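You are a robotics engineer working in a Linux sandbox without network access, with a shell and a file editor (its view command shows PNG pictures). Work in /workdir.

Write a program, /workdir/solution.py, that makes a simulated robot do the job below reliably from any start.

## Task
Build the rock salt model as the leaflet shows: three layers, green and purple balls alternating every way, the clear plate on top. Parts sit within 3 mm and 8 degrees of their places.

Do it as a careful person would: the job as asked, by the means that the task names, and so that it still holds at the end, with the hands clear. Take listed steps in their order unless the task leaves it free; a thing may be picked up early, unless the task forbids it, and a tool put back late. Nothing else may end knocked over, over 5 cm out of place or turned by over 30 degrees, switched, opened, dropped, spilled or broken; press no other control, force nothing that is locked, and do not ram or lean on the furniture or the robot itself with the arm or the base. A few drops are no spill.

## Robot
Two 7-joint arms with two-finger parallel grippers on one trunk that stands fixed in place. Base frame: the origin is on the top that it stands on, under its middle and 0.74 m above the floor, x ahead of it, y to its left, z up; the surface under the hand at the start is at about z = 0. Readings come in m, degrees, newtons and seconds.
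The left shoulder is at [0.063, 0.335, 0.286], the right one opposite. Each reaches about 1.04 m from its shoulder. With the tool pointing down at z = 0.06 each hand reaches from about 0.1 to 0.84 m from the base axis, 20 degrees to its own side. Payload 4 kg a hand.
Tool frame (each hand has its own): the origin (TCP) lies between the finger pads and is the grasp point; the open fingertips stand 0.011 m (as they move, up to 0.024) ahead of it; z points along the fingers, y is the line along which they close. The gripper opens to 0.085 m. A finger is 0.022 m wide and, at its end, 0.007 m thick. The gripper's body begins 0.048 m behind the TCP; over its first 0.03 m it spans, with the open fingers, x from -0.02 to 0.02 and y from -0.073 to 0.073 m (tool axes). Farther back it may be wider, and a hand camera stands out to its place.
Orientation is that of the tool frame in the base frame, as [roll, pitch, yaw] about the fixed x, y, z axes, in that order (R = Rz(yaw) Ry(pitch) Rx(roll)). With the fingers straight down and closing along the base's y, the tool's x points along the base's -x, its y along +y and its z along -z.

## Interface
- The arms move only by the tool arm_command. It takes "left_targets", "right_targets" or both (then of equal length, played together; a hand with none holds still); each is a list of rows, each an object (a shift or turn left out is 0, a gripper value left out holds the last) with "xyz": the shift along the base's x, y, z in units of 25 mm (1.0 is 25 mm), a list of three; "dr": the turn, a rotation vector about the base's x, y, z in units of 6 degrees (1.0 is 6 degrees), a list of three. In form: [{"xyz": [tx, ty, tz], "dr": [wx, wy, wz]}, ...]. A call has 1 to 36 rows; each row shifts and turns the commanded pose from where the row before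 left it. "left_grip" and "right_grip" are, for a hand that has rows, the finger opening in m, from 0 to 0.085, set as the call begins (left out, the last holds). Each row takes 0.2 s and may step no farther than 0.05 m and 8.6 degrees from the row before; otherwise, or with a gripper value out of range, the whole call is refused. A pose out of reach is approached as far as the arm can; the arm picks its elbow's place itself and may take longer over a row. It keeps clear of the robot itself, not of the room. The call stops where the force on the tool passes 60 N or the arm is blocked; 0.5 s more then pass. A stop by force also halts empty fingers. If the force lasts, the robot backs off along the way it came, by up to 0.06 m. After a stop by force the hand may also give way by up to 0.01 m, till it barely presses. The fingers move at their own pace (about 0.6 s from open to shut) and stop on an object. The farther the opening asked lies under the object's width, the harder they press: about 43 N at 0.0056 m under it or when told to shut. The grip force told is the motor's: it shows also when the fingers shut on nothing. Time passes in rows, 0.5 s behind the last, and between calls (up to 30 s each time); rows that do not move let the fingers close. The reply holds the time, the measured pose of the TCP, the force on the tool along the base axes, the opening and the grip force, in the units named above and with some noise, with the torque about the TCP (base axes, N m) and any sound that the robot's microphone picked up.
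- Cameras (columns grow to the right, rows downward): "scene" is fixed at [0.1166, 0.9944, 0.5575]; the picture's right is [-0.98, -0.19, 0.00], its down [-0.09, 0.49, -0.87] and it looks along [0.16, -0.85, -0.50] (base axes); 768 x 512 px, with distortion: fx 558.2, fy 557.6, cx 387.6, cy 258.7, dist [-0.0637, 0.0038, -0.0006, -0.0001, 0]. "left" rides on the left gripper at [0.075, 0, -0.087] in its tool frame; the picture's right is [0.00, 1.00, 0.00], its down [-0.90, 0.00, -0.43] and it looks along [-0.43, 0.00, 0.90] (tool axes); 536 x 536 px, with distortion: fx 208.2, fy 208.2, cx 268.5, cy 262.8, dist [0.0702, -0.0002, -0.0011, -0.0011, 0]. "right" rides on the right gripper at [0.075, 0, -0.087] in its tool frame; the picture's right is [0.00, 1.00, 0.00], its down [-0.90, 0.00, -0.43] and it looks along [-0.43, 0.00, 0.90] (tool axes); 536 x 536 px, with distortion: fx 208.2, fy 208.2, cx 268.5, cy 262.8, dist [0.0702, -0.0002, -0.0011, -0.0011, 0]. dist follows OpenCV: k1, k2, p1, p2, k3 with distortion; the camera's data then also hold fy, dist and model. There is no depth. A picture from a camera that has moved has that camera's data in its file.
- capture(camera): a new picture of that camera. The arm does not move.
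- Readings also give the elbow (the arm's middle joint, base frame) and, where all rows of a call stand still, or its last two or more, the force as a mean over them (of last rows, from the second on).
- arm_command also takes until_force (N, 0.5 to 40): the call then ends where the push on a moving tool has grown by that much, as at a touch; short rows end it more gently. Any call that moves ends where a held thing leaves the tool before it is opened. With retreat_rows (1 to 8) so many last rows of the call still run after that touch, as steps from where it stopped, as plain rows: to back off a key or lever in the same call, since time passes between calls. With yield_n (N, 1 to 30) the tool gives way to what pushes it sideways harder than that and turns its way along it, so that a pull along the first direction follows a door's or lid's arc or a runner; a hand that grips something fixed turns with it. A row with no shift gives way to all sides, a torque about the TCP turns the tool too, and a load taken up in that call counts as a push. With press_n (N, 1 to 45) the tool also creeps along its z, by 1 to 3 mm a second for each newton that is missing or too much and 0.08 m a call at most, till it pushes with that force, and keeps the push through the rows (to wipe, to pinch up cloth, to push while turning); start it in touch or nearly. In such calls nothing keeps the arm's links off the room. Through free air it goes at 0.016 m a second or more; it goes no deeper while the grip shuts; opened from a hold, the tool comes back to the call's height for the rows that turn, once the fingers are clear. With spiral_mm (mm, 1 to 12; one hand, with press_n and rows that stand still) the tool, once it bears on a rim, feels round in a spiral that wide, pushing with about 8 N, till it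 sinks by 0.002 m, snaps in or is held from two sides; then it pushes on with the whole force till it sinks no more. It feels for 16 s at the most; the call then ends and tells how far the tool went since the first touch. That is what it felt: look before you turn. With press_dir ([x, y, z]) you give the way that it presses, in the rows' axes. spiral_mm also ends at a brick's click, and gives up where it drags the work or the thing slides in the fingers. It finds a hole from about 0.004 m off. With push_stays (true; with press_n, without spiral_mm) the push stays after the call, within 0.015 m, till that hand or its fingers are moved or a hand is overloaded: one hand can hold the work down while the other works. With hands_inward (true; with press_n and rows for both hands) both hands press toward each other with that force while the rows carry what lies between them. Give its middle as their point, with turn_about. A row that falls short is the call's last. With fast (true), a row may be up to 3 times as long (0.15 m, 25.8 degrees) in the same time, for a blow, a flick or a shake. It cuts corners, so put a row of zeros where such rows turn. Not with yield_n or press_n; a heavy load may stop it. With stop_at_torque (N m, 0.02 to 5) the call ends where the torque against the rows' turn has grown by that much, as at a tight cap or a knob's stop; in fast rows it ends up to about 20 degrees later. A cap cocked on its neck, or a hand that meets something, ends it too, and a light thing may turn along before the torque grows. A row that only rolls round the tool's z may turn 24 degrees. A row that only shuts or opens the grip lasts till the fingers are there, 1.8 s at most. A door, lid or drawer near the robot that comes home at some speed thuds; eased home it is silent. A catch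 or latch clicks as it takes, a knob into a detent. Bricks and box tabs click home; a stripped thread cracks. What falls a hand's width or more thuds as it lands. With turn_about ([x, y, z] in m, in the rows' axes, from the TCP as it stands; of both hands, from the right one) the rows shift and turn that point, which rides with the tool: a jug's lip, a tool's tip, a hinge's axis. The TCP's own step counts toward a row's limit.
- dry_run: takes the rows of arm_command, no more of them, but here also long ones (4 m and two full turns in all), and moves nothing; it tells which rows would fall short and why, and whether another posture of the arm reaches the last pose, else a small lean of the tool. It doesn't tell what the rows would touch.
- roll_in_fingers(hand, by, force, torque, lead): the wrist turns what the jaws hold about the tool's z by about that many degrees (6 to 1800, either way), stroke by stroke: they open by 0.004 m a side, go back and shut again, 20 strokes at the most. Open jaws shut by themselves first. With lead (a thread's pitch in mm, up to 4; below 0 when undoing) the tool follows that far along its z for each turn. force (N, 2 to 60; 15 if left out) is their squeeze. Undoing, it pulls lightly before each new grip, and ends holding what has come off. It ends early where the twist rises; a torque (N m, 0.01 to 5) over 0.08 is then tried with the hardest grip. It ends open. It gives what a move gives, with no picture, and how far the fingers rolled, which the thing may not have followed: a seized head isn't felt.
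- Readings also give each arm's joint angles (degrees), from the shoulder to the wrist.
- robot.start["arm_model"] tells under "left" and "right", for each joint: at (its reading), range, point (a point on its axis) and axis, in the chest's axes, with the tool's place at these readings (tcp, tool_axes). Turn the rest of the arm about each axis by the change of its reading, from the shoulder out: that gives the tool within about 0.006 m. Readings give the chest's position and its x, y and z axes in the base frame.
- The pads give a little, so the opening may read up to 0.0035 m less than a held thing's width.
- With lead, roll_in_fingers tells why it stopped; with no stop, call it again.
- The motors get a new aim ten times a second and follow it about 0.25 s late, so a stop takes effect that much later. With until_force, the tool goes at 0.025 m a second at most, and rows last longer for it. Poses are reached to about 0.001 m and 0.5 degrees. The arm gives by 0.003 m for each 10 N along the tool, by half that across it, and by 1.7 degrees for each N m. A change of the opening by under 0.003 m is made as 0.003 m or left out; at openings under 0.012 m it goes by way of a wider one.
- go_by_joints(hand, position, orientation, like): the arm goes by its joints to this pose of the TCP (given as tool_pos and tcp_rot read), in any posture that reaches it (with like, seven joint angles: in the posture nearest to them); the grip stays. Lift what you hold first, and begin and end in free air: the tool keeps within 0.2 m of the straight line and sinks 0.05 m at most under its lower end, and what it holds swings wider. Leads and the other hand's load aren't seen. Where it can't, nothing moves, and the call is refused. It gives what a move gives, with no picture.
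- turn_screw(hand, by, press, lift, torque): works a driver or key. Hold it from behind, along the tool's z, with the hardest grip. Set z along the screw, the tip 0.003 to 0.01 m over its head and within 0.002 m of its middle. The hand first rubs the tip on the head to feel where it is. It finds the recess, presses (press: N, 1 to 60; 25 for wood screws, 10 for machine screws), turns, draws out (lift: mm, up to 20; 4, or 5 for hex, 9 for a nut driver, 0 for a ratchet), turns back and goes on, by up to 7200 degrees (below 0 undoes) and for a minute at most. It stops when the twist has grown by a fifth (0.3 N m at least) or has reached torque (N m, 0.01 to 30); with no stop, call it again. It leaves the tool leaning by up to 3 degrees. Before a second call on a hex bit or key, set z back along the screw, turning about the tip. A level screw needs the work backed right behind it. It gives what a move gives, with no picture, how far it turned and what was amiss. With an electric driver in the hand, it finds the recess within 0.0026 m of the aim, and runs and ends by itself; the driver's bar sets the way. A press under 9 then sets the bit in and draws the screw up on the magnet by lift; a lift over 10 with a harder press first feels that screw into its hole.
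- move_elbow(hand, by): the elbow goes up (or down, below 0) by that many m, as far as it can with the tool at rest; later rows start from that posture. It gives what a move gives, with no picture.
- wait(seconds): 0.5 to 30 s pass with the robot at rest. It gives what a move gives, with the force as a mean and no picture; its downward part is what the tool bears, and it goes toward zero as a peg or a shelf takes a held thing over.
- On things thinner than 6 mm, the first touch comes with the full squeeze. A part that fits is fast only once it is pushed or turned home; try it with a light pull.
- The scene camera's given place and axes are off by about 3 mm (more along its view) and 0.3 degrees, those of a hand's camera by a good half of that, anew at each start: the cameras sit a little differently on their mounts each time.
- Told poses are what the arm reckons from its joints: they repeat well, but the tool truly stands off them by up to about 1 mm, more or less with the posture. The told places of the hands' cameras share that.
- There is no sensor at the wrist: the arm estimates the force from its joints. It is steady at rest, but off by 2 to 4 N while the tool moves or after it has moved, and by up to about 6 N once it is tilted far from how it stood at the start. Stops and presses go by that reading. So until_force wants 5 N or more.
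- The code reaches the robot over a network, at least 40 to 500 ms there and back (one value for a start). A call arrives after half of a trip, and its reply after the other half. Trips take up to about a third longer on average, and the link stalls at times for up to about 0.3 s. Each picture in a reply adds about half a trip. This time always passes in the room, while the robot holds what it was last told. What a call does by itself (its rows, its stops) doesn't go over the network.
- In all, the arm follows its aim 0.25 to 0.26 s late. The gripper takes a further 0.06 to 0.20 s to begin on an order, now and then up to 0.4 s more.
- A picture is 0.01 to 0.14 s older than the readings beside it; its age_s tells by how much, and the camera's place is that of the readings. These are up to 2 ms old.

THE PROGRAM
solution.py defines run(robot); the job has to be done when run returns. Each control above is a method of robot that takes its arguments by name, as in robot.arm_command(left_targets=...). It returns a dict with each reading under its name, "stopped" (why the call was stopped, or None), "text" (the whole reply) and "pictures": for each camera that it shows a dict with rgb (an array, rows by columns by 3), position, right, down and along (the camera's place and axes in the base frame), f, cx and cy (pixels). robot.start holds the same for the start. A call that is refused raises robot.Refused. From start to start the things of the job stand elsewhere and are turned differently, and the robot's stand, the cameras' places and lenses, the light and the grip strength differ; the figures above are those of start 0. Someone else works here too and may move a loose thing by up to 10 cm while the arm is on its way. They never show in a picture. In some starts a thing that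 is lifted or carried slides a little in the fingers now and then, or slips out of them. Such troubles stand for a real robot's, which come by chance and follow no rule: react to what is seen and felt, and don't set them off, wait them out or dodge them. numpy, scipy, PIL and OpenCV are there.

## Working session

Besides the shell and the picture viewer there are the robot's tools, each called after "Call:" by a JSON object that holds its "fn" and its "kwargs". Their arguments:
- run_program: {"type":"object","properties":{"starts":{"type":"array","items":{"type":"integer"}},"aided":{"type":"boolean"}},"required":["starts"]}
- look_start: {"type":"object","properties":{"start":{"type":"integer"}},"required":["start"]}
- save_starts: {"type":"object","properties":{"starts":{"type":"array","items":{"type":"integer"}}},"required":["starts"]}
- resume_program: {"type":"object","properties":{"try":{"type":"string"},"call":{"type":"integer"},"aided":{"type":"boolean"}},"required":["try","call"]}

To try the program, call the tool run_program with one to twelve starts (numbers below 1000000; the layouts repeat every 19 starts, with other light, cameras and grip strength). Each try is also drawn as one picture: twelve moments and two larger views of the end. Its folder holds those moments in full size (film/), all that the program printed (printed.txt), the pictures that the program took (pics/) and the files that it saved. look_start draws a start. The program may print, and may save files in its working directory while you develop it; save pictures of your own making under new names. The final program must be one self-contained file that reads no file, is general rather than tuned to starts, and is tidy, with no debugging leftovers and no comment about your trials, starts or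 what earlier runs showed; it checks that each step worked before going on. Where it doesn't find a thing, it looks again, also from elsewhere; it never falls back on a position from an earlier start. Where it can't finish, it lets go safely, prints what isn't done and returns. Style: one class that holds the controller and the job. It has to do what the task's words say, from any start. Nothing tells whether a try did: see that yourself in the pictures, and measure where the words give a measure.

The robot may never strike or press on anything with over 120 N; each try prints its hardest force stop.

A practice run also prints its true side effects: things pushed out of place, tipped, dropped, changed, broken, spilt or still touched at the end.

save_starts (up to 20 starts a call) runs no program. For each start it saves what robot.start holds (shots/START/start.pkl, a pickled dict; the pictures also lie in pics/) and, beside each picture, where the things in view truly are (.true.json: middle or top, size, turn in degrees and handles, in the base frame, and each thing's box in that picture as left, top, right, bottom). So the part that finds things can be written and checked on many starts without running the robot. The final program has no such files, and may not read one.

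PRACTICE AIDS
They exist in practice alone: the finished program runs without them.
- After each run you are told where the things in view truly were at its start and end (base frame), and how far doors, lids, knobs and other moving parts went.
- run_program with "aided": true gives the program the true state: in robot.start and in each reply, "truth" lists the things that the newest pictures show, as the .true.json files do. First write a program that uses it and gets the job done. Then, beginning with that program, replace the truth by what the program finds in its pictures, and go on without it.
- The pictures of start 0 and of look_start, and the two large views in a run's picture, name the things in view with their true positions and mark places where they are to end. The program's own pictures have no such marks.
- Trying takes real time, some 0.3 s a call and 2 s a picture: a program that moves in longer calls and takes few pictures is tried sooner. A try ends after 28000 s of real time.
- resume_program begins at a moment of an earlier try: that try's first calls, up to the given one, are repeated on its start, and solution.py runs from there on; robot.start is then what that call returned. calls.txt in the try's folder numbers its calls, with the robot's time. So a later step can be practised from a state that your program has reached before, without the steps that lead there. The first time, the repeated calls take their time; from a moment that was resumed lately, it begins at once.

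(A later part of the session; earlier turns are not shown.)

```bash
cd /workdir && wc -l src/*.py && cat src/f_job.py
```

```text
  223 src/a_head.py
  294 src/b_vision.py
  235 src/c_fits.py
  138 src/d_space.py
  669 src/f_job.py
 1559 total


# ---------------------------------------------------------------- the controller and the job

class RockSaltBuilder:
    """Works with one hand at a time, and keeps a model of the table that each picture brings up to date."""

    def __init__(self, robot):
        self.robot, self.state = robot, robot.start
        self.arms = {hand: arm_geometry(robot.start, hand) for hand in HANDS}
        self.biases = {hand: reading_bias(robot.start, hand) for hand in HANDS}
        self.mounts = {}
        self.hand = None
        self.held = None  # the part in the hand, in the tool frame
        self.leaflet = self.base = None
        self.boards, self.loose, self.setbacks = [], [], []
        self.stacks, self.capped = np.zeros(4, int), False
        self.unsure = True  # whether the whole table wants looking over

    # ------------------------------------------------------------ the job

    def run(self):
        try:
            for hand in sorted(HANDS, key=lambda hand: -abs(self.pose(hand)[1])):
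                self.take_over(hand)
            self.build()
            self.park()
        except self.robot.Refused as refusal:
            print("The robot refused a move:", refusal)
        if self.capped:
            print("The model is built.")
        else:
            print(f"Not done: {self.stacks.sum()} of the {4 * LAYERS} balls are on the rods, and the top plate is not.")

    def build(self):
        idle = 0  # rounds since a part last went on the rods
        while not self.capped and idle < PATIENCE:
            placed = self.stacks.sum()
            if self.unsure:
                self.survey(TOURS[idle % len(TOURS)])
            plan = best_plan(self.plan_grasp(part) for part in self.loose if part.kind in self.wanted())
            if not plan:
                self.unsure, idle = True, idle + 2
            elif self.pick(plan):
                self.install()
                self.put_down()
            idle = 0 if self.stacks.sum() > placed else idle + 1

    def open_rods(self, kind):
        """The rods on which the layer being built still lacks a ball of that colour."""
        layer = self.stacks.min()
        return [rod for rod in range(4) if self.stacks[rod] == layer < LAYERS and colour_at(rod, layer) == kind]

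    def wanted(self):
        return [] if self.capped else [colour for colour in COLOURS if self.open_rods(colour)] or ["plate"]

    def pick(self, plan):
        """Takes a part up, measuring it anew from above, from close by and from between the fingers."""
        part = plan.part
        self.take_over(plan.hand)
        if not self.travel(raised(drawn_back(plan.pose, HOVER), TRANSIT), grip=plan.span + GAP):
            return self.give_way(plan)
        view = self.look()
        self.take_stock([view], around(part.centre, 0.2))
        views = [view.whole]
        if not any(other is part for other in self.loose) or not self.measure(part, views):
            self.forget(part)
            return False
        fresh = self.plan_grasp(part, like=plan)
        first_sight, part.checked = not part.checked, True
        if first_sight and (not fresh or fresh.cost > plan.cost + 0.5):
            return False
        if not (fresh and self.go(drawn_back(fresh.pose, HOVER), still=2)):
            return self.give_way(plan)
        plan = fresh
        views.append(self.look().whole)
        fresh = self.measure(part, views) and self.plan_grasp(part, like=plan)
        if not (fresh and self.go(drawn_back(fresh.pose, HOVER)) and self.ease_to(fresh.pose)):
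            return self.give_way(plan)
        aim = grip_point(part)
        views.append(self.look().whole)
        if not self.measure(part, views) or np.linalg.norm(grip_point(part) - aim) > 0.006:
            return self.give_way(plan)
        self.align(shifted(fresh.pose, grip_point(part) - aim))
        self.grasp(part, plan.span)
        if self.holding() and self.go(shifted(self.pose(), 0.02 * UP), step=0.01):
            self.go(raised(self.pose(), TRANSIT))
        return self.holding() or self.give_way(plan)

    def install(self):
        """Lowers the part in the hand over its rod or rods, lets it go, and sees that it sits."""
        plan, misses = None, 0
        for _ in range(2 * len(NUDGES)):
            plan = self.held and (plan and self.plan_install(like=plan) or self.plan_install())
            if not plan or misses == len(NUDGES) or not self.travel(plan.over):
                return
            view = self.look()
            self.measure_held(view)
            if self.locate_base([view], around(self.base.centre, 0.2)):
                self.recount([view], (1,))
            elif not self.search_base():
                self.unsure = True
                return
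            plan = self.holding() and self.plan_install(like=plan)
            if not plan or not near(plan.over, self.pose(), 0.004, 4.0):
                continue
            nudge = spin(plan.over[3]) @ [*NUDGES[misses], 0.0]
            self.align(shifted(plan.over, nudge))
            if self.thread(plan, nudge):
                self.release()
                return self.confirm(plan)
            misses += 1

    def thread(self, plan, nudge):
        """Lowers the part gently; if it does not go over the rod, takes it back up."""
        start = self.pose()
        down = self.go(shifted(plan.pose, nudge), step=0.004, careful=True)
        for _ in range(2):
            if not down and self.holding() and self.pose()[2] < plan.over[2] - 0.026:
                down = self.go(make_pose(at_height(self.pose(), plan.pose[2]), *plan.pose[3:]), step=0.003, careful=True)
        if not self.held or not self.holding():
            return True
        if down or self.pose()[2] < plan.pose[2] + (0.002 if plan.rod is None else 0.02):
            base = fit_base(self.look(), self.base, self.stacks)
            if base and apart(base.centre, self.base.centre) < 0.006:
                self.base = base
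                return True
        self.go(raised(self.pose(), start[2]), step=0.01)
        return False

    def confirm(self, plan):
        """Looks at the model from a little aside to see whether the part just released is on it."""
        above = raised(self.pose(), TRANSIT)
        self.go(shifted(self.pose(), 0.03 * UP), step=0.01)
        asides = np.array([[shifted(above, level(above[3]) * step)] for step in (0.05, 0.025, 0.0)])
        best, _ = cheapest(self.arms[self.hand], asides, np.array([0.0, 0.3, 0.6]), gripper_spheres(WIDE), self.solids())
        self.go(above)
        self.go(above if best is None else asides[best, 0], grip=WIDE, still=2)
        view = self.look()
        if plan.rod is None:
            self.capped = self.shows_plate(view)
            seated = self.capped
        else:
            more = self.stacks + (np.arange(4) == plan.rod)
            base = fit_base(view, self.base, more) or self.base
            seated = shows_more(view, base, self.stacks, plan.rod) > 0
            self.stacks = more if seated else self.stacks
        self.unsure = self.unsure or not seated
        print(f"{plan.kind}: {'in place' if seated else 'not seen in place'}")

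    def put_down(self):
        """Stands what is still in the hand on a free spot, from where it can be taken from straight above."""
        for _ in range(6):
            plan = self.held and self.plan_put_down()
            if not plan:
                break
            if self.travel(raised(plan.pose, TRANSIT)):
                view = self.look()
                self.measure_held(view)
                self.take_stock([view], around(plan.spot, 0.2))
                fresh = self.plan_put_down(like=plan)
                if fresh and self.lower(fresh.pose):
                    self.loose.append(self.carried())
                    self.release()
                    return self.withdraw()
            self.setbacks.append(Bag(point=plan.spot, within=0.08, pose=plan.pose, hand=self.hand))
            self.go(raised(self.pose(), TRANSIT))
        if self.holding():
            self.let_go()

    def let_go(self):
        """Lowers the part in the hand till it touches something, and leaves it there."""
        self.travel(self.station(*TOURS[0][0]))
        self.lower(make_pose(at_height(self.pose(), 0.03), self.pose()[3]))
        self.release()
        self.withdraw()
        self.unsure = True

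    def lower(self, pose):
        """Brings the part straight down to that pose; tells whether nothing was in its way."""
        if (self.go(raised(pose, TRANSIT)) and self.go(shifted(pose, 0.07 * UP), still=1)
                and self.ease_to(shifted(pose, 0.008 * UP))):
            self.go(pose, step=0.002, careful=True)
        return self.holding() and near(self.pose(), pose, 0.005, 3.0)

    def give_way(self, plan):
        """Backs off from a grasp that went wrong, and makes the same grasp less attractive."""
        self.setbacks.append(Bag(point=plan.part.centre, within=0.02, pose=plan.pose, hand=plan.hand))
        self.withdraw()
        return False

    def forget(self, part):
        self.loose = [other for other in self.loose if other is not part]

    # ------------------------------------------------------------ plans

    def solids(self, hand=None, without=None):
        """What that hand has to keep clear of."""
        hand = hand or self.hand
        far_shoulder = self.arms[OTHER[hand]].shoulder
        capsules = self.robot_capsules(hand) + [(far_shoulder, far_shoulder, 0.11)]
        slabs = [(board, BOARD_HALF, BOARD_TOP) for board in self.boards]
        for board in self.boards:
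            capsules += [(peg, peg + PEG_TOP * UP, 0.003) for peg in board.centre + PEGS @ spin(board.yaw).T]
        if self.base:
            slabs.append((self.base, BASE_HALF + 0.001, BASE_TOP))
            for rod, foot in enumerate(rod_feet(self.base)):
                capsules.append((foot, foot + (ROD_TOP - ROD_RADIUS) * UP, ROD_RADIUS))
                capsules += [(seat(self.base, rod, layer),) * 2 + (RADIUS[colour_at(rod, layer)],) for layer in range(self.stacks[rod])]
        for part in self.loose:
            if part is not without:
                capsules += part_capsules(part)
            elif part.kind == "plate":
                slabs.append((Bag(centre=part.centre, yaw=bearing(part.axes[:, 0])), PLATE_HALF, PLATE_THICK - 0.002))
        return Bag(capsules=capsules, slabs=slabs, leaflet=self.leaflet)

    def robot_capsules(self, hand):
        """The stand, the shoulders, and the other arm as it is parked while that hand works."""
        capsules = [(np.array(start), np.array(end), radius) for start, end, radius in STAND]
        for arm in self.arms.values():
            capsules += [(at_height(arm.shoulder, 0.0), arm.shoulder, 0.055), (arm.shoulder, arm.shoulder, 0.072)]
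        idle = OTHER[hand]
        parked = self.station(*PARK, idle)
        limb = posture(self.arms[idle], parked)
        elbow = np.array(self.state[idle + "_elbow"]) if near(self.pose(idle), parked, 0.02, 10.0) else limb.elbow
        joints = [self.arms[idle].shoulder, elbow, limb.wrist, parked[:3]]
        return capsules + [(a, b, 0.07) for a, b in zip(joints, joints[1:])]

    def reluctance(self, hand, points, poses):
        """The cost of trying again where, and how, it went wrong before."""
        cost = 0.0
        for setback in self.setbacks:
            same_heading = np.abs(wrap(poses[:, 3] - setback.pose[3])) < 25
            same_lean = np.abs(poses[:, 4] - setback.pose[4]) < 5
            weight = 0.1 + (hand == setback.hand) * (0.15 + same_heading * (0.3 + 0.3 * same_lean))
            cost = cost + weight * (apart(points, setback.point) < setback.within)
        return cost

    def plan_grasp(self, part, like=None):
        """The best hand and pose to grip a part with; given an earlier plan, the best that resembles it."""
        if like:
            return self.plan_grip(part, like.hand, like.rough, like.pose)
        plan = best_plan(self.plan_grip(part, hand, False) for hand in HANDS)
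        if part.kind == "plate" or plan and plan.cost < ROUGH_COST:
            return plan
        return best_plan([plan, *(self.plan_grip(part, hand, True) for hand in HANDS)])

    def plan_grip(self, part, hand, rough, like=None):
        poses, costs = grasps(part, rough, like)
        if not len(poses):
            return None
        hovers = drawn_back(poses, HOVER)
        routes = np.stack([poses, drawn_back(poses, HOVER / 3), hovers, raised(hovers, 0.16), raised(hovers, TRANSIT),
                           shifted(poses, 0.02 * UP), shifted(poses, 0.07 * UP), raised(poses, TRANSIT)], 1)
        point, here, arm = grip_point(part), self.pose(hand), self.arms[hand]
        costs += self.reluctance(hand, point, poses) + np.abs(wrap(poses[:, 3] - here[3])) / 900
        costs += 0.3 * apart(point, here[:3]) + 0.3 * (hand != self.hand) + (apart(self.base.centre, arm.shoulder) > 0.68)
        span = ROUGH_SPAN if rough else 2 * RADIUS[part.kind]
        best, cost = cheapest(arm, routes, costs, gripper_spheres(span + GAP), self.solids(hand, without=part))
        return None if best is None else Bag(part=part, hand=hand, rough=rough, span=span, pose=poses[best], cost=cost)

    def placing(self, points, axes):
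        """Tool poses that bring the part in the hand to those points with those axes."""
        turns = axes @ self.held.axes.T
        return pose_of(points - turns @ self.held.centre, turns)

    def plan_install(self, like=None):
        kind, base = self.held.kind, self.base
        if angle_between(self.held.axes[:, 2], -UP) > 15:
            return None
        if kind == "plate":
            options = [(None, turn, at_height(base.centre, PLATE_SEAT + 0.0003), 0.0) for turn in range(0, 360, 90)]
        else:
            low = LOWEST - self.held.centre[2]
            options = [(rod, turn, np.maximum(seat(base, rod, self.stacks[rod]) + 0.001 * UP, [-1, -1, low]),
                        0.5 * abs(wrap(turn - 45 - 90 * rod)) / 180) for rod in self.open_rods(kind) for turn in range(0, 360, 15)]
        options = [option for option in options if not like or option[:2] == (like.rod, like.turn)]
        if not options:
            return None
        rods, turns, points, costs = zip(*options)
        poses = self.placing(np.array(points), spin(base.yaw + np.array(turns)))
        rise = ROD_TOP + 0.015 + (0.0 if kind == "plate" else SLEEVE_HALF) - np.array(points)[:, 2:]
        routes = np.stack([shifted(poses, k * rise * UP) for k in (0, 0.3, 0.6, 1)], 1)
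        best, _ = cheapest(self.arms[self.hand], routes, np.array(costs), self.open_hand(), self.solids())
        return None if best is None else Bag(kind=kind, rod=rods[best], turn=turns[best], pose=poses[best], over=routes[best, -1])

    def plan_put_down(self, like=None):
        kind, solids = self.held.kind, self.solids()
< truncated lines 296-375 >
...hand == hand])
            elif hand == nearest:
                self.take_over(hand)
                self.inspect()
        self.unsure = False

    def circle(self):
        """Pictures of the base from three sides."""
        shoulder, views = self.arms[self.hand].shoulder, []
        azimuth, reach = bearing(self.base.centre - shoulder), apart(self.base.centre, shoulder)
        above = at_height(shoulder + level(azimuth) * np.clip(reach, 0.25, 0.62), TRANSIT)
        for turn in (-120.0, 0.0, 120.0):
            self.travel(make_pose(above, azimuth + SIDE[self.hand] * turn))
            views.append(self.look())
        return views

    def calibrate(self, views):
        """Finds how the camera sits on the hand, from pictures of the base taken from several sides."""
        for _ in range(2):
            views += self.circle()
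            self.locate_base(views[-1:], around(self.base.centre, 0.2))
            bases = [fit_base(view, self.base, self.stacks) for view in views]
            agreeing = [view for view, base in zip(views, bases) if base and apart(base.centre, self.base.centre) < 0.012]
            if len(agreeing) >= 4:
                self.mounts[self.hand] = fit_mount(agreeing, self.base, self.stacks).x[3:]
                return

    def inspect(self):
        """Sees what is on the rods: a part that slipped from the fingers may have fallen into place."""
        views = self.circle()
        if self.locate_base(views, around(self.base.centre, 0.2)):
            self.capped = self.stacks.min() == LAYERS and sum(map(self.shows_plate, views)) >= 2
            if not self.capped:
                self.recount(views, (1, -1))

    def recount(self, views, changes):
        """Makes these changes to the count of balls on any rod, where the pictures clearly ask for it."""
        for rod, change in product(range(4), changes):
            other = self.stacks + change * (np.arange(4) == rod)
            if 0 <= other[rod] <= LAYERS:
                evidence = sum(shows_more(view, self.base, np.minimum(self.stacks, other), rod) for view in views)
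                if change * evidence > 0.45 * np.sqrt(len(views)):
                    self.stacks = other

    def locate_base(self, views, area):
        """Measures the base where it was, or else seeks it in that area; tells whether it was seen."""
        def guesses():
            yield from [self.base] if self.base else []
            for place in spot_bases(views, area):
                yaw = self.base.yaw if self.base else place.yaw
                for turn in sorted(wrap(place.yaw - yaw + 90.0 * np.arange(4)), key=abs)[:2]:
                    yield Bag(centre=place.centre, yaw=yaw + turn)

        for guess in guesses():
            for view in sorted(views, key=lambda view: -np.mean([exposure(view, foot) for foot in rod_feet(guess)]))[:2]:
                base = fit_base(view, guess, self.stacks)
                if base:
                    self.base = base
                    self.loose = [part for part in self.loose if apart(rod_feet(base), part.centre).min() > 0.015]
                    return True
        return False

    def search_base(self):
        """Looks for the base from higher up, towards several sides."""
        here = self.pose()
        azimuth = bearing(here[:3] - self.arms[self.hand].shoulder)
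        for turn in (0.0, 120.0, -120.0):
            self.travel(make_pose(at_height(here, HIGH), azimuth + turn))
            if self.locate_base([self.look()], AREA):
                return True
        return False

    def take_stock(self, views, area):
        """Brings the model up to date inside that area; tells whether the base was seen."""
        def best_view(point):
            return max(views, key=lambda view: exposure(view, point))

        base_seen = self.locate_base(views, area)
        for place in spot_boards(views, area):
            others = [board for board in self.boards if apart(board.centre, place.centre) > 0.105]
            board = fit_board(best_view(place.centre), place)
            if board or len(others) == len(self.boards):
                self.boards = others + [board or place]
        if self.base:
            rods = [(foot + BASE_TOP * UP, foot + top * UP, radius) for foot in rod_feet(self.base)
                    for top, radius in ((BASE_TOP, DOT_RADIUS + 0.004), (ROD_TOP, 0.005))]
            views = [hiding(view, rods + stack_capsules(self.base, self.stacks)) for view in views]
        for kind in RADIUS:
            places = spot_plates(views, area) if kind == "plate" else spot_balls(views, kind, area)
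            for part in [part for part in self.loose if part.kind == kind]:
                view = best_view(part.centre)
                seen_at = on_ray(view, part.centre, PLATE_THICK if kind == "plate" else SLEEVE_HALF)
                others = [place for place in places if apart(place.centre, seen_at) > 0.01]
                in_sight = exposure(view, part.centre) > 0.7 and (np.abs(part.centre[:2] - area.mean(0)) < np.ptp(area, axis=0) / 2 - 0.04).all()
                if len(others) == len(places) and in_sight and not self.measure(part, [view]):
                    self.forget(part)
                places = others
            for place in places:
                z = self.support(place.centre) if kind == "plate" else SLEEVE_HALF
                part = Bag(kind=kind, centre=at_height(place.centre, z), axes=spin(place.yaw), checked=False)
                if self.measure(part, [best_view(part.centre)]):
                    self.note(part)
        return base_seen

    def note(self, part):
        """Adds a loose part to the model, or brings it up to date if it is known already."""
        for known in self.loose:
            if known.kind == part.kind and apart(known.centre, part.centre) < 0.018:
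                known.centre, known.axes = part.centre, part.axes
                return
        self.loose.append(part)

    def support(self, point):
        """The height of the surface under a point."""
        return max([top for slab, half, top in self.solids().slabs
                    if (np.abs((point - slab.centre) @ spin(slab.yaw))[:2] < half).all()], default=0.0)

    def measure(self, part, views):
        """Places a loose part by pictures, of which the last is the closest; tells whether it is there."""
        view = views[-1]
        if part.kind == "plate":
            fit = fit_plate([view], part.centre, part.axes, [0.005, 0.005, 1e-5, 0.01, 0.01, 8], (7, 4, 2))
            if fit.share < 0.5 or fit.count < 30 or not shows_knob(view, fit.centre, fit.axes):
                return False
            part.centre, part.axes = fit.centre, fit.axes
            return True
        fit = fit_sphere([view], part.kind, part.centre, [0.008] * 3, (7, 3))
        if fit.share < 0.5 or fit.count < 10:
            return False
        axis = fit_axis(view, part.kind, fit.centre, UP)
        if axis[2] > 0.8:
            axis = UP
        height = resting_height(part.kind, axis)
        z = fit_sphere(views, part.kind, fit.centre, [0.008] * 3, (4, 2), axis).centre[2]
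        centre = min((on_ray(view, fit.centre, floor + height) for floor in (0.0, BOARD_TOP, BASE_TOP)),
                     key=lambda centre: ((centre[2] - z) / 0.006) ** 2 + 4 * (abs(self.support(centre) + height - centre[2]) > 0.001))
        part.centre = fit_sphere(views[-2:], part.kind, centre, [0.003, 0.003, 1e-5], (2,), axis).centre
        part.axes = part_axes(axis, level(bearing(axis) + 90.0))
        return True

    def measure_held(self, view):
        """Sees whether the part has slid or turned between the fingers."""
        part, pose = self.held, self.pose()
        axes = tool_axes(pose).T
        view = Bag(**{**vars(view.whole), "origin": axes @ (view.origin - pose[:3]), "axes": axes @ view.axes})
        fit = fit_held(Bag(**vars(view)), part)
        if fit and part.kind == "plate":
            part.centre, part.axes = fit.centre, fit.axes
        elif fit:
            part.centre = fit.centre
            part.axes = held_axes(fit_axis(view, part.kind, fit.centre, part.axes[:, 2]))
        return fit

    def shows_plate(self, view):
        seat_centre = at_height(self.base.centre, PLATE_SEAT)
        fit = fit_plate([view], seat_centre, spin(self.base.yaw), [0.002, 0.002, 0.002, 2, 2, 2], (6, 3, 2))
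        return bool(fit.share > 0.35 and np.linalg.norm(fit.centre - seat_centre) < 0.006)

    # ------------------------------------------------------------ moving

    def pose(self, hand=None):
        hand = hand or self.hand
        return shifted(read_pose(self.state, hand), self.biases[hand])

    def width(self):
        return self.state[self.hand + "_width"]

    def joints(self):
        return self.state[self.hand + "_joint angles"]

    def hands(self):
        """Both hands, the one at work first."""
        return self.hand, OTHER[self.hand]

    def station(self, x, y, z, heading, hand=None):
        side = SIDE[hand or self.hand]
        return make_pose([x, y * side, z], heading * side)

    def follow(self, path, grip=None, still=0, careful=False):
        """Plays a path, then that many rows at rest; tells whether the hand got to its end."""
        turns = Rotation.from_matrix(tool_axes(path))
        shifts, spins = np.diff(path[:, :3], axis=0) / 0.025, (turns[1:] * turns[:-1].inv()).as_rotvec(degrees=True) / 6
        rows = [{"xyz": shift.tolist(), "dr": turn.tolist()} for shift, turn in zip(shifts, spins)]
        rows += [{"xyz": [0.0, 0.0, 0.0]}] * still
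        options = {"until_force": TOUCH} if careful else {}
        if grip is not None:
            options[self.hand + "_grip"] = float(grip)
        for first in range(0, len(rows), 36):
            self.state = self.robot.arm_command(**{self.hand + "_targets": rows[first:first + 36]}, **options)
            if self.state["stopped"] or not near(self.pose(), path[min(first + 36, len(path) - 1)], 0.01, 5.0):
                return False
        return True

    def go(self, goal, step=0.035, **options):
        here = self.pose()
        return self.follow(line(here, make_pose(goal[:3], here[3] + wrap(goal[3] - here[3]), *goal[4:]), step), **options)

    def align(self, goal):
        """Takes out what is left between the measured pose and the goal."""
        for tolerance in (0.0006, 0.001):
            if not near(self.pose(), goal, tolerance, 0.7):
                self.go(goal, still=1)

    def ease_to(self, goal):
        """Moves slowly, stopping at a touch. The force reading is noisy, so a first such stop is tried once more."""
        for _ in range(2):
            if self.go(goal, step=0.005, still=1, careful=True) or near(self.pose(), goal, 0.002, 2.0):
                return True
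            if "blocked" in (self.state["stopped"] or ""):
                break
        return False

    def travel(self, goal, grip=None):
        """Takes the hand over the table to a pose; tells whether it got there, with room left in its joints."""
        loaded = bool(self.held)
        for heights in (0.0, 0.27, HIGH), (0.27, HIGH), (HIGH,):
            self.unwind()
            arrived = self.follow(self.plan_travel(goal, heights if self.leaflet and self.base else (HIGH,)), grip=grip, still=2)
            if loaded and not self.holding():
                return False
            if arrived and abs(self.joints()[0]) < 135:
                if abs(goal[4]) > 15:
                    self.lift_elbow()
                return True
            if not arrived and self.pose()[2] > ROD_TOP + 0.02:
                homeward = level(bearing(self.station(*PARK) - self.pose()))
                self.go(shifted(self.pose(), 0.04 * homeward))
        return False

    def lift_elbow(self):
        """The elbow drifts to the side as the arm moves, where with a leaning tool it would hang low over the table."""
        self.state = self.robot.move_elbow(hand=self.hand, by=0.3)

    def unwind(self):
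        """Turns a wound-up shoulder back, at the reach where its first and third joints lie in line."""
        if abs(self.joints()[0]) < 125 and abs(self.joints()[2]) < 80:
            return
        arm = self.arms[self.hand]
        upper, fore, tool = arm.links
        reach = np.sqrt(fore ** 2 - (arm.shoulder[2] + upper - HIGH - tool) ** 2)
        self.follow(self.plan_travel(make_pose(at_height(arm.shoulder + reach * level(0.0), HIGH), self.pose()[3])))
        self.lift_elbow()
        with suppress(self.robot.Refused):
            self.state = self.robot.go_by_joints(hand=self.hand, position=self.state[self.hand + "_tool_pos"],
                                                 orientation=self.state[self.hand + "_tcp_rot"], like=[0, 0, 0, *self.joints()[3:]])

    def withdraw(self):
        """Takes the open hand back the way it came, and up."""
        if self.pose()[2] < TRANSIT - 0.03:
            self.go(drawn_back(self.pose(), 0.04), step=0.012)
        self.go(raised(self.pose(), TRANSIT))

    def park(self):
        self.travel(self.station(*PARK), grip=None if self.held else WIDE)

    def take_over(self, hand):
        """Makes that hand the one at work, with the other out of its way."""
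        if self.hand not in (None, hand):
            self.park()
        self.hand = hand

        self.follow(np.array([self.pose()] * 2), grip=opening, still=3)

    def release(self):
        if self.held:
            self.set_grip(self.held.span + GAP)
        self.held = None

    def grasp(self, part, span):
        """Shuts the fingers on a part, which is at most that wide between them and then rides with the tool."""
        self.set_grip(2 * RADIUS[part.kind] - SQUEEZE)
        self.forget(part)
        pose = self.pose()
        axes = tool_axes(pose)
        self.held = Bag(kind=part.kind, span=span, taken=axes, centre=(part.centre - pose[:3]) @ axes * [1, 0, 1],
                        axes=axes.T @ part.axes if part.kind == "plate" else held_axes(part.axes[:, 2] @ axes))

    def open_hand(self):
        """The hand's spheres as it lets the held part go."""
        return gripper_spheres(self.held.span + GAP)

    def carried(self):
        """The part in the hand, in the base frame."""
        pose = self.pose()
        axes = tool_axes(pose)
        return Bag(kind=self.held.kind, centre=pose[:3] + axes @ self.held.centre, axes=axes @ self.held.axes, checked=False)

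    def holding(self):
        """Whether the part is still between the fingers; if it is gone, the table wants looking over."""
        if not self.held:
            return False
        fits = 2 * RADIUS[self.held.kind] - 0.005 < self.width() < self.held.span + 0.003
        if not fits or "left the" in (self.state["stopped"] or ""):
            print(f"{self.held.kind}: not held")
            self.release()
            self.unsure = True
        return bool(self.held)


def run(robot):
    RockSaltBuilder(robot).run()
```

```bash
cd /workdir && sed -n 292,380p src/f_job.py
```

```text
        usable = (room > 0) & (reach.min(0) > 0.18) & (np.abs(reach - 0.45) < 0.18).any(0)
        if kind == "plate":
            rests = [(np.eye(3), 0.0, 0.0)]
        else:
            as_taken = self.held.taken @ self.held.axes
            rests = [(np.eye(3), SLEEVE_HALF, 0.0), (as_taken, resting_height(kind, as_taken[:, 2]), 3.0)]
        options = [(spot, yaw, k, cost + 12 * max(0.035 - free, 0)) for spot, free in zip(spots[usable], room[usable])
                   for yaw in ([like.yaw] if like else np.arange(0.0, 360.0, 20.0))
                   for k, (_, _, cost) in enumerate(rests) if not like or k == like.rest]
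        if not options:
            return None
        spots, yaws, ways, costs = map(np.array, zip(*options))
        axes, heights = (np.array([rest[k] for rest in rests])[ways] for k in (0, 1))
        poses = self.placing(spots + (heights[:, None] - 0.0005) * UP, spin(yaws) @ axes)
        away = drawn_back(poses, 0.04)
        routes = np.stack([poses, shifted(poses, 0.03 * UP), shifted(poses, 0.09 * UP), raised(poses, TRANSIT), away, raised(away, TRANSIT)], 1)
        costs = costs + self.reluctance(self.hand, spots, poses) + 0.5 * apart(spots, self.pose()[:3]) + 0.2 * np.abs(wrap(poses[:, 3] - self.pose()[3])) / 180
        best, _ = cheapest(self.arms[self.hand], routes, costs, self.open_hand(), solids)
        return None if best is None else Bag(spot=spots[best], yaw=yaws[best], rest=ways[best], pose=poses[best])

    def plan_travel(self, goal, heights=(HIGH,)):
        """The shortest way to a pose high over the table that the arm can follow without touching anything."""
        arm, here, solids = self.arms[self.hand], self.pose(), self.solids()
        twist = self.joints()[6] * arm.twist_sign
        carried = np.vstack([gripper_spheres(self.width()), *([part_spheres(self.held)] if self.held else [])])
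        best = None, np.inf
        for z in heights:
            for turns in (-360, 0, 360):
                end = make_pose(goal[:3], here[3] + wrap(goal[3] - here[3]) + turns, *goal[4:])
                a, b = raised(here, z), raised(end, z)
                for middle in (line(a, b), swing(arm, a, b)):
                    path = np.vstack([line(here, a)[:-1] if a[2] > here[2] else middle[:0], middle, line(b, end)[1:] if b[2] > end[2] else middle[:0]])
                    limb = posture(arm, path)
                    if abs(np.unwrap(limb.twist[::-1], period=360)[-1] - twist) > 180:
                        continue
                    centres, radii = limb_spheres(arm, path, carried)
                    gaps, slack = (distances(centres, solids) - radii).min(1), ease(limb)
                    cost = (len(path) + 2e4 * max(min(0.012, gaps[0], gaps[-1]) - gaps.min(), 0)
                            + 5 * max(min(0, slack[0], slack[-1]) - slack.min(), 0))
                    if cost < best[1]:
                        best = path, cost
        return best[0]

    # ------------------------------------------------------------ seeing

    def look(self):
        """A picture from the hand at work, in which the robot, the leaflet and the held part count as unseen."""
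        picture = self.robot.capture(camera=self.hand)["pictures"][self.hand]
        whole = mounted(make_view(picture, self.pose(), self.width()), self.mounts.get(self.hand, np.zeros(6)))
        held = [(a, b, radius + 0.003) for a, b, radius in part_capsules(self.carried())] if self.held else []
        view = hiding(whole, self.robot_capsules(self.hand) + held)
        view.hand, view.whole = self.hand, whole
        if self.leaflet:
            paint(view, view.clear, leaflet_face(self.leaflet), 0)
        return view

    def survey(self, tour):
        """Looks the whole table over with both hands, and builds the model of it anew."""
        views = []
        for hand in self.hands():
            self.take_over(hand)
            for station in tour:
                self.travel(self.station(*station), grip=WIDE)
                views.append(self.look())
        leaflet = spot_leaflet([hiding(view.whole, self.robot_capsules(view.hand)) for view in views])
        self.leaflet = max(filter(None, [leaflet, self.leaflet]), key=lambda found: found.score, default=None)
        for view in views if self.leaflet else ():
            paint(view, view.clear, leaflet_face(self.leaflet), 0)
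        self.loose = []
        if not (self.take_stock(views, AREA) and self.leaflet):
            self.loose = []
            return
        nearest = min(HANDS, key=lambda hand: apart(self.base.centre, self.arms[hand].shoulder))
        for hand in self.hands():
            if hand not in self.mounts:
                self.take_over(hand)
                self.calibrate([view for view in views if view.hand == hand])
            elif hand == nearest:
                self.take_over(hand)
                self.inspect()
        self.unsure = False

    def circle(self):
        """Pictures of the base from three sides."""
        shoulder, views = self.arms[self.hand].shoulder, []
        azimuth, reach = bearing(self.base.centre - shoulder), apart(self.base.centre, shoulder)
        above = at_height(shoulder + level(azimuth) * np.clip(reach, 0.25, 0.62), TRANSIT)
        for turn in (-120.0, 0.0, 120.0):
            self.travel(make_pose(above, azimuth + SIDE[self.hand] * turn))
```

```bash
cd /workdir && cat src/a_head.py src/d_space.py
```

```text
"""Builds the rock salt model: twelve balls threaded on four rods, layer by layer, then the top plate.

Lengths are in metres and angles in degrees. A tool pose is [x, y, z, heading, lean, roll]: heading
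is the bearing of the side that carries the camera, and lean tips the tool so that the camera rises.
"""
from contextlib import suppress
from itertools import product
from types import SimpleNamespace as Bag

import cv2
import numpy as np
from scipy.spatial.transform import Rotation

HANDS = ("left", "right")
OTHER = dict(zip(HANDS, reversed(HANDS)))
SIDE = {"left": 1.0, "right": -1.0}
UP = np.array([0.0, 0.0, 1.0])
FLIP = np.diag([1.0, -1.0, -1.0])

# The kit.
COLOURS = ("green", "purple")
RADIUS = {"green": 0.016, "purple": 0.011, "plate": 0.009}  # where each part is gripped
SLEEVE_HALF, SLEEVE_RADIUS, BORE_RADIUS = 0.022, 0.0055, 0.0036
BASE_HALF, BASE_TOP, DOT_RADIUS = 0.0642, 0.020, 0.0141
PITCH, ROD_TOP, ROD_RADIUS, LAYERS = 0.044, 0.166, 0.0025, 3
PLATE_HALF, PLATE_THICK, HOLE_RADIUS = 0.0342, 0.004, 0.0026
KNOB_MIDDLE, KNOB_TOP, PLATE_SEAT = 0.02, 0.027, BASE_TOP + LAYERS * PITCH
BOARD_HALF, BOARD_TOP, PEG_TOP = np.array([0.085, 0.055]), 0.012, 0.028
PEGS = np.array([[x, y, 0.0] for x in (-0.056, 0.0, 0.056) for y in (-0.03, 0.03)])
LEAFLET_HALF, LEAFLET_DEPTH, LEAFLET_TOP = 0.21, 0.193, 0.265

# The robot's stand, as capsules (start, end, radius).
STAND = (((0, 0, 0), (0, 0, 0.07), 0.055), ((0, 0, 0.05), (0.045, 0, 0.05), 0.038), ((-0.035, 0, 0.1), (-0.135, 0, 0.7), 0.03))

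# The part of the table that is searched, as (x, y) of two corners.
AREA = np.array([[-0.04, -0.68], [0.76, 0.68]])
AHEAD = np.array([[0.3, -0.68], [0.8, 0.68]])  # where the leaflet stands

RIM_POINTS = 64  # places at which a ball's outline is sought

# The hands.
FINGER_AHEAD = 0.024  # fingertips ahead of the TCP, at the openings used for gripping
CAMERA_PLACE = np.array([0.075, 0.0, -0.087])
WIDE = 0.085
TRANSIT, HIGH = 0.23, 0.32  # TCP heights that clear the rods, and everything
GAP, SQUEEZE = 0.011, 0.007  # opening beyond a part's width, and grip under it
HOVER = 0.065  # length of the slow approach to a part
TOUCH = 7.0  # newtons that end a careful move
LOWEST = 0.124  # TCP height at which the palm still clears a rod's tip
PARK = (0.39, 0.56, 0.34, 35.0)
# Places (x, y, z, heading) from which the left hand looks the table over; the right one mirrors them.
TOURS = (((0.30, 0.47, 0.33, 110.0), (0.33, 0.27, 0.33, 0.0), (0.28, 0.10, 0.33, -100.0)),
         ((0.26, 0.54, 0.33, 170.0), (0.42, 0.40, 0.33, 40.0), (0.42, 0.12, 0.33, -20.0), (0.22, 0.12, 0.33, -165.0)))

PATIENCE = 20  # rounds without progress after which the job is given up

# Ways to grip: the tool's lean, and how far the fingertips reach past the grip point (with a cost).
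LEANS = (0, -10, 10, -20, 20, -28, 28, -36, 36, -44, 44)
DEPTHS = {0.012: 0.0, 0.0085: 0.15, 0.0055: 0.4}
# What a grip costs, by the lean at which the tool will then hold the part upright. A slight lean
# goes straight to the rods, a greater one needs a second grip, and beyond that it takes a third.
UPRIGHT_COSTS = {-50: 4.5, -44: 1.8, -20: 1.2, -10: 0.9, 0: 0.0, 10: 0.9, 20: 1.2, 44: 1.8, 64: 2.1, 71: 2.5, 74: 4.5}
# A ball that lies hard by something is gripped roughly, from any side, and first moved into the open.
ROUGH_SPAN, ROUGH_COST, ROUGH_SHIFTS = 2 * SLEEVE_HALF + 0.001, 5.0, (0.0, -0.004, 0.004)
# Where a part is sought between the fingers, from where it was last seen (tool frame).
SLIDES = np.array([[0, 0, 0], [0, 0, 7], [0, 0, 14], [0, 0, -7], [-7, 0, 0], [7, 0, 0]]) / 1000
# Offsets (towards the camera, sideways) at which a part is offered to the rods, one try after another.
NUDGES = ((0, 0), (0, 0), (0.003, 0), (-0.003, 0), (0, 0.003), (0, -0.003))


# ---------------------------------------------------------------- geometry

def unit(v):
    return v / np.maximum(np.linalg.norm(v, axis=-1, keepdims=True), 1e-12)


def dot(a, b):
    return np.sum(a * b, axis=-1)


def wrap(angle, period=360.0):
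    return (angle + period / 2) % period - period / 2


def bearing(v):
    return np.degrees(np.arctan2(v[..., 1], v[..., 0]))


def level(angle):
    """The horizontal unit vector of that bearing."""
    a = np.radians(angle)
    return np.stack([np.cos(a), np.sin(a), np.zeros_like(a)], -1)


def spin(angle):
    """The rotation about the vertical by that angle."""
    return np.stack(np.broadcast_arrays(level(angle), level(angle + 90.0), UP), -1)


def at_height(point, z):
    return np.array([point[0], point[1], z])


def apart(a, b):
    """The horizontal distance between two points."""
    return np.linalg.norm((a - b)[..., :2], axis=-1)


def angle_between(a, b):
    return np.degrees(np.arccos(np.clip(dot(unit(a), unit(b)), -1, 1)))


def across(axis):
    """Two unit vectors square to the axis and to each other."""
    first = unit(np.cross(axis, [0.53, 0.61, 0.59]))
    return first, np.cross(axis, first)


def ring(axis, count):
    """Unit vectors all round the axis."""
    first, second = across(axis)
    a = np.linspace(0, 2 * np.pi, count, endpoint=False)[:, None]
    return first[..., None, :] * np.cos(a) + second[..., None, :] * np.sin(a)


def make_pose(point, heading, lean=0.0, roll=0.0):
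    return np.array([*point, heading, lean, roll], float)


def shifted(pose, shift):
    return pose + np.concatenate([shift, np.zeros_like(shift)], -1)


def raised(pose, z):
    """The pose, lifted to that height if it is lower."""
    return np.maximum(pose, [-np.inf, -np.inf, z, -np.inf, -np.inf, -np.inf])


def drawn_back(pose, length):
    return shifted(pose, -length * tool_axes(pose)[..., 2])


def tool_axes(pose):
    turns = Rotation.from_euler("ZXY", (pose[..., [3, 5, 4]] * [1, 1, -1]).reshape(-1, 3), degrees=True)
    return turns.as_matrix().reshape(*pose.shape[:-1], 3, 3) @ FLIP


def pose_of(point, axes):
    angles = Rotation.from_matrix(axes @ FLIP).as_euler("ZXY", degrees=True)
    return np.concatenate([point, angles[..., [0, 2, 1]] * [1, -1, 1]], -1)


def near(a, b, distance, angle):
    """Whether two poses lie within that distance and that angle of each other."""
    turn = Rotation.from_matrix(tool_axes(a).T @ tool_axes(b)).magnitude()
    return np.linalg.norm(a[:3] - b[:3]) <= distance and np.degrees(turn) <= angle


def read_pose(state, hand):
    axes = Rotation.from_euler("xyz", state[hand + "_tcp_rot"], degrees=True).as_matrix()
    return pose_of(np.array(state[hand + "_tool_pos"]), axes)


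def reading_bias(state, hand):
    """The small shift that brings a hand's readings into line with the told places of its camera."""
    pose = read_pose(state, hand)
    return np.clip(state["pictures"][hand]["position"] - pose[:3] - tool_axes(pose) @ CAMERA_PLACE, -0.002, 0.002)


def line(a, b, step=0.035, turn=7.0):
    """Poses from a to b, no more than a row apart."""
    count = max(np.linalg.norm(b[:3] - a[:3]) / step, np.linalg.norm(b[3:] - a[3:]) / turn, 1)
    return np.linspace(a, b, int(np.ceil(count)) + 1)


def part_axes(axis, beside):
    """Axes whose third is the given one, and whose second is as near as can be to beside."""
    first = unit(np.cross(beside, axis))
    return np.column_stack([first, np.cross(axis, first), axis])


def held_axes(axis):
    """A held ball's axes in the tool frame, with that end of its sleeve up which is easier to turn up."""
    return part_axes(axis * np.sign(dot(axis, [0.2, 0.0, -1.0])), [0.0, -1.0, 0.0])


def grip_point(part):
    return part.centre + part.axes[:, 2] * (KNOB_MIDDLE if part.kind == "plate" else 0.0)


def rod_feet(base):
    """Where the rods stand. Rods 0 and 2 have the green dots."""
    return base.centre + level(base.yaw + 45.0 + 90.0 * np.arange(4)) * PITCH / np.sqrt(2)


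def seat(base, rod, layer):
    return at_height(rod_feet(base)[rod], BASE_TOP + PITCH * (layer + 0.5))


def colour_at(rod, layer):
    return COLOURS[(rod + layer) % 2]


def gripper_spheres(width):
    """Spheres (x, y, z, radius) in the tool frame that fill the hand at that opening, fingers first."""
    h = width / 2
    tip = min(np.sqrt(0.057 ** 2 - (h - 0.005) ** 2) - 0.032, 0.0245)
    half = [(x, h + 0.0035, tip - z, 0.0036) for x in (-0.0075, 0, 0.0075) for z in (0.003, 0.01, 0.017, 0.024)]
    half += [(x, h + y, tip - z, r) for x in (-0.005, 0.005) for y, z, r in ((0.006, 0.022, 0.005), (0.008, 0.031, 0.008))]
    half += [(x, h + y, tip - z, 0.011) for x in (-0.004, 0.004) for y, z in ((0.011, 0.041), (0.022, 0.051))]
    for t in np.linspace(0, 1, 6):
        y, z = np.array([h + 0.008, tip - 0.045]) * (1 - t) + np.array([0.013, -0.077]) * t
        half += [(x, y, z, 0.0075) for x in (-0.012, 0.012)]
    for t in (0.3, 0.65, 1.0):
        y, z = np.array([h + 0.022, tip - 0.051]) * (1 - t) + np.array([0.057, -0.07 - 0.3 * h]) * t
        half.append((0.0, y, z, 0.014))
    half += [(0.0, 0.028, -0.083, 0.024), (0.062, 0.024, -0.165, 0.028)]
    half += [(-0.046, 0.006, z, 0.013) for z in (-0.092, -0.11)]
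    half = np.array(half)
    middle = [(0, 0, -0.072, 0.022), (0, 0, -0.108, 0.04), (0.048, 0, -0.112, 0.018), (0.079, 0, -0.096, 0.025)]
    middle += [(0, 0, -z, 0.05) for z in (0.15, 0.19, 0.23, 0.27, 0.31)]
    return np.vstack([np.stack([half, half * [1, -1, 1, 1]], 1).reshape(-1, 4), middle])



# ---------------------------------------------------------------- room to move

def arm_geometry(start, hand):
    model = start["arm_model"][hand]
    points = np.array([*model["point"], model["tcp"]]) + start["chest position"]
    return Bag(shoulder=at_height(points[0], points[1, 2]), links=np.linalg.norm(np.diff(points[1::2], axis=0), axis=1),
               twist_sign=np.sign(np.dot(model["axis"][6], model["tool_axes"][2])))


def posture(arm, poses):
    """The arm at these tool poses with its elbow up: its wrist and elbow, and its last three joints' angles."""
    def angle(a, b, about):
        return np.degrees(np.arctan2(dot(np.cross(a, b), about), dot(a, b)))

    upper, fore, tool = arm.links
    _, closing, pointing = np.moveaxis(tool_axes(poses), -1, 0)
    wrist = poses[..., :3] - tool * pointing
    span = np.linalg.norm(wrist - arm.shoulder, axis=-1, keepdims=True)
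    towards = (wrist - arm.shoulder) / span
    normal = unit(np.cross(UP, towards))
    along = np.clip((upper ** 2 - fore ** 2 + span ** 2) / (2 * span), -upper, upper)
    elbow = arm.shoulder + towards * along + np.cross(towards, normal) * np.sqrt(upper ** 2 - along ** 2)
    forearm = unit(wrist - elbow)
    hinge = unit(np.cross(forearm, pointing))
    return Bag(wrist=wrist, elbow=elbow, span=span[..., 0], out=apart(wrist, arm.shoulder), roll=angle(normal, hinge, forearm),
               bend=angle(forearm, pointing, hinge), twist=angle(-hinge, closing, pointing))


def ease(limb):
    """How far a posture keeps from the arm's limits, in about degrees; below zero it is to be avoided."""
    return np.min([400 * (limb.span - 0.255), 400 * (0.73 - limb.span), 400 * (limb.out - 0.17), limb.bend - 18, 102 - limb.bend,
                   120 - np.abs(limb.roll), 150 - np.abs(limb.twist)], 0)


def swing(arm, a, b):
    """Poses from a to b that carry the wrist round the shoulder."""
    path = np.linspace(a, b, 60)
    back = arm.links[2] * tool_axes(path)[..., 2]
    ends = (path[:, :3] - back - arm.shoulder)[[0, -1]]
    wrist = level(np.linspace(*bearing(ends), 60)) * np.linspace(*np.linalg.norm(ends[:, :2], axis=1), 60)[:, None]
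    path[:, :2] = (arm.shoulder + wrist + back)[:, :2]
    count = max(60 * np.linalg.norm(np.diff(path[:, :3], axis=0), axis=1).max() / 0.04, np.linalg.norm(b[3:] - a[3:]) / 7)
    return np.array([np.interp(np.linspace(0, 59, int(count) + 2), np.arange(60), column) for column in path.T]).T


def part_capsules(part):
    axis = part.axes[:, 2]
    if part.kind != "plate":
        tip = axis * (SLEEVE_HALF - 0.003)
        return [(part.centre, part.centre, RADIUS[part.kind]), (part.centre - tip, part.centre + tip, SLEEVE_RADIUS)]
    along, beside = part.axes[:, 0] * PLATE_HALF, part.axes[:, 1] * PLATE_HALF
    strips = [(part.centre - along + beside * k, part.centre + along + beside * k, PLATE_THICK) for k in np.linspace(-1, 1, 11)]
    return strips + [(part.centre, grip_point(part), RADIUS["plate"] + 0.001)]


def part_spheres(part):
    """Spheres (x, y, z, radius) that cover a part."""
    if part.kind == "plate":
        return np.array([[*corner, 0.008] for corner in rod_feet(Bag(centre=np.zeros(3), yaw=0.0)) * 1.4 @ part.axes.T + part.centre])
    return np.array([[*(part.centre + part.axes[:, 2] * k * (SLEEVE_HALF - 0.004)), SLEEVE_RADIUS if k else RADIUS[part.kind]]
                     for k in (-1, 0, 1)])


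def limb_spheres(arm, poses, carried):
    """Centres and radii of spheres that fill the hand and the forearm at each of these poses."""
    limb = posture(arm, poses)
    hand = poses[..., None, :3] + carried[:, :3] @ np.swapaxes(tool_axes(poses), -1, -2)
    forearm = limb.wrist[..., None, :] + (limb.elbow - limb.wrist)[..., None, :] * np.linspace(0.12, 0.8, 6)[:, None]
    return np.concatenate([hand, forearm], -2), np.r_[carried[:, 3], [0.055] * 6]


def distances(points, solids):
    """How far each point is from the nearest of the solids, up to a hand's width."""
    flat = points.reshape(-1, 3)
    nearest = np.full(len(flat), 0.1)
    low, high = flat.min(0) - 0.1, flat.max(0) + 0.1
    for start, end, radius in solids.capsules:
        if (np.maximum(start, end) + radius > low).all() and (np.minimum(start, end) - radius < high).all():
            way = unit(end - start)
            along = np.clip((flat - start) @ way, 0, np.linalg.norm(end - start))
            nearest = np.minimum(nearest, np.linalg.norm(flat - start - along[:, None] * way, axis=1) - radius)
    for slab, half, top in solids.slabs:
        beyond = np.abs((flat - slab.centre) @ spin(slab.yaw)) - [*np.resize(half, 2), top]
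        nearest = np.minimum(nearest, np.linalg.norm(np.maximum(beyond, 0), axis=1) + np.minimum(beyond.max(1), 0))
    if solids.leaflet:
        u, v, z = ((flat - solids.leaflet.centre) @ spin(solids.leaflet.yaw)).T
        face = (z * LEAFLET_DEPTH - u * LEAFLET_TOP) / np.hypot(LEAFLET_DEPTH, LEAFLET_TOP)
        nearest = np.minimum(nearest, np.max([face, np.abs(v) - LEAFLET_HALF, u - LEAFLET_DEPTH, z - LEAFLET_TOP], 0) - 0.008)
    return nearest.reshape(points.shape[:-1])


def resting_height(kind, axis):
    """How high a ball's centre is over what it rests on."""
    return max(RADIUS[kind], SLEEVE_HALF * abs(axis[2]) + SLEEVE_RADIUS * np.linalg.norm(axis[:2]))


def grasps(part, rough, like=None):
    """Tool poses that grip a part, and their costs; given a pose, only those that resemble it."""
    axis = part.axes[:, 2]
    standing = axis[2] > 0.8
    headings = np.arange(0.0, 360.0, 15.0) if standing or rough else bearing(axis) + np.array([0.0, 180.0])
    if like is not None:
        headings = headings[np.abs(wrap(headings - like[3])) < (1 if standing or rough else 25)]
    leans = [lean for lean in LEANS if like is None or abs(lean - like[4]) <= 20]
    poses, costs = [], []
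    for heading, lean, depth, shift in product(headings, leans, DEPTHS, ROUGH_SHIFTS if rough else [0.0]):
        tilt = np.degrees(np.arctan2(dot(axis, level(heading)), axis[2]))
        upright = wrap(lean + tilt - 12, 180) + 12
        cost = ROUGH_COST + 50 * abs(shift) if rough else np.interp(upright, *zip(*UPRIGHT_COSTS.items()))
        poses.append(make_pose(grip_point(part) + shift * level(heading), heading, lean))
        poses[-1] = drawn_back(poses[-1], FINGER_AHEAD - depth)
        costs.append(cost + DEPTHS[depth] + (0 if standing else 0.02 * abs(lean)))
    return np.array(poses), np.array(costs)


def best_plan(plans):
    return min(filter(None, plans), key=lambda plan: plan.cost, default=None)


def cheapest(arm, routes, costs, carried, solids):
    """Of these routes (rows of poses) the best that the arm can take: its index and its whole cost."""
    limb = posture(arm, routes)
    slack = ease(limb).min(1)
    costs = np.where(slack < 0, np.inf, costs + 0.2 * np.clip(1 - slack / 20, 0, 1))
    order = np.argsort(costs)[:min(np.isfinite(costs).sum(), 1500)]
    best = None, np.inf
    for batch in (order[k:k + 30] for k in range(0, len(order), 30)):
        if costs[batch[0]] >= best[1]:
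            break
        centres, radii = limb_spheres(arm, routes[batch], carried)
        gap = (np.minimum(distances(centres, solids), centres[..., 2]) - radii).min((1, 2))
        astray = np.clip((np.abs(centres[..., 1]) + radii).max((1, 2)) - 0.6, 0, None)
        total = costs[batch] + np.interp(gap, [-0.0015, 0.0, 0.002, 0.007], [4.0, 1.6, 0.6, 0.0], np.inf) + 20 * astray
        if total.min() < best[1]:
            best = batch[total.argmin()], total.min()
    return best
```

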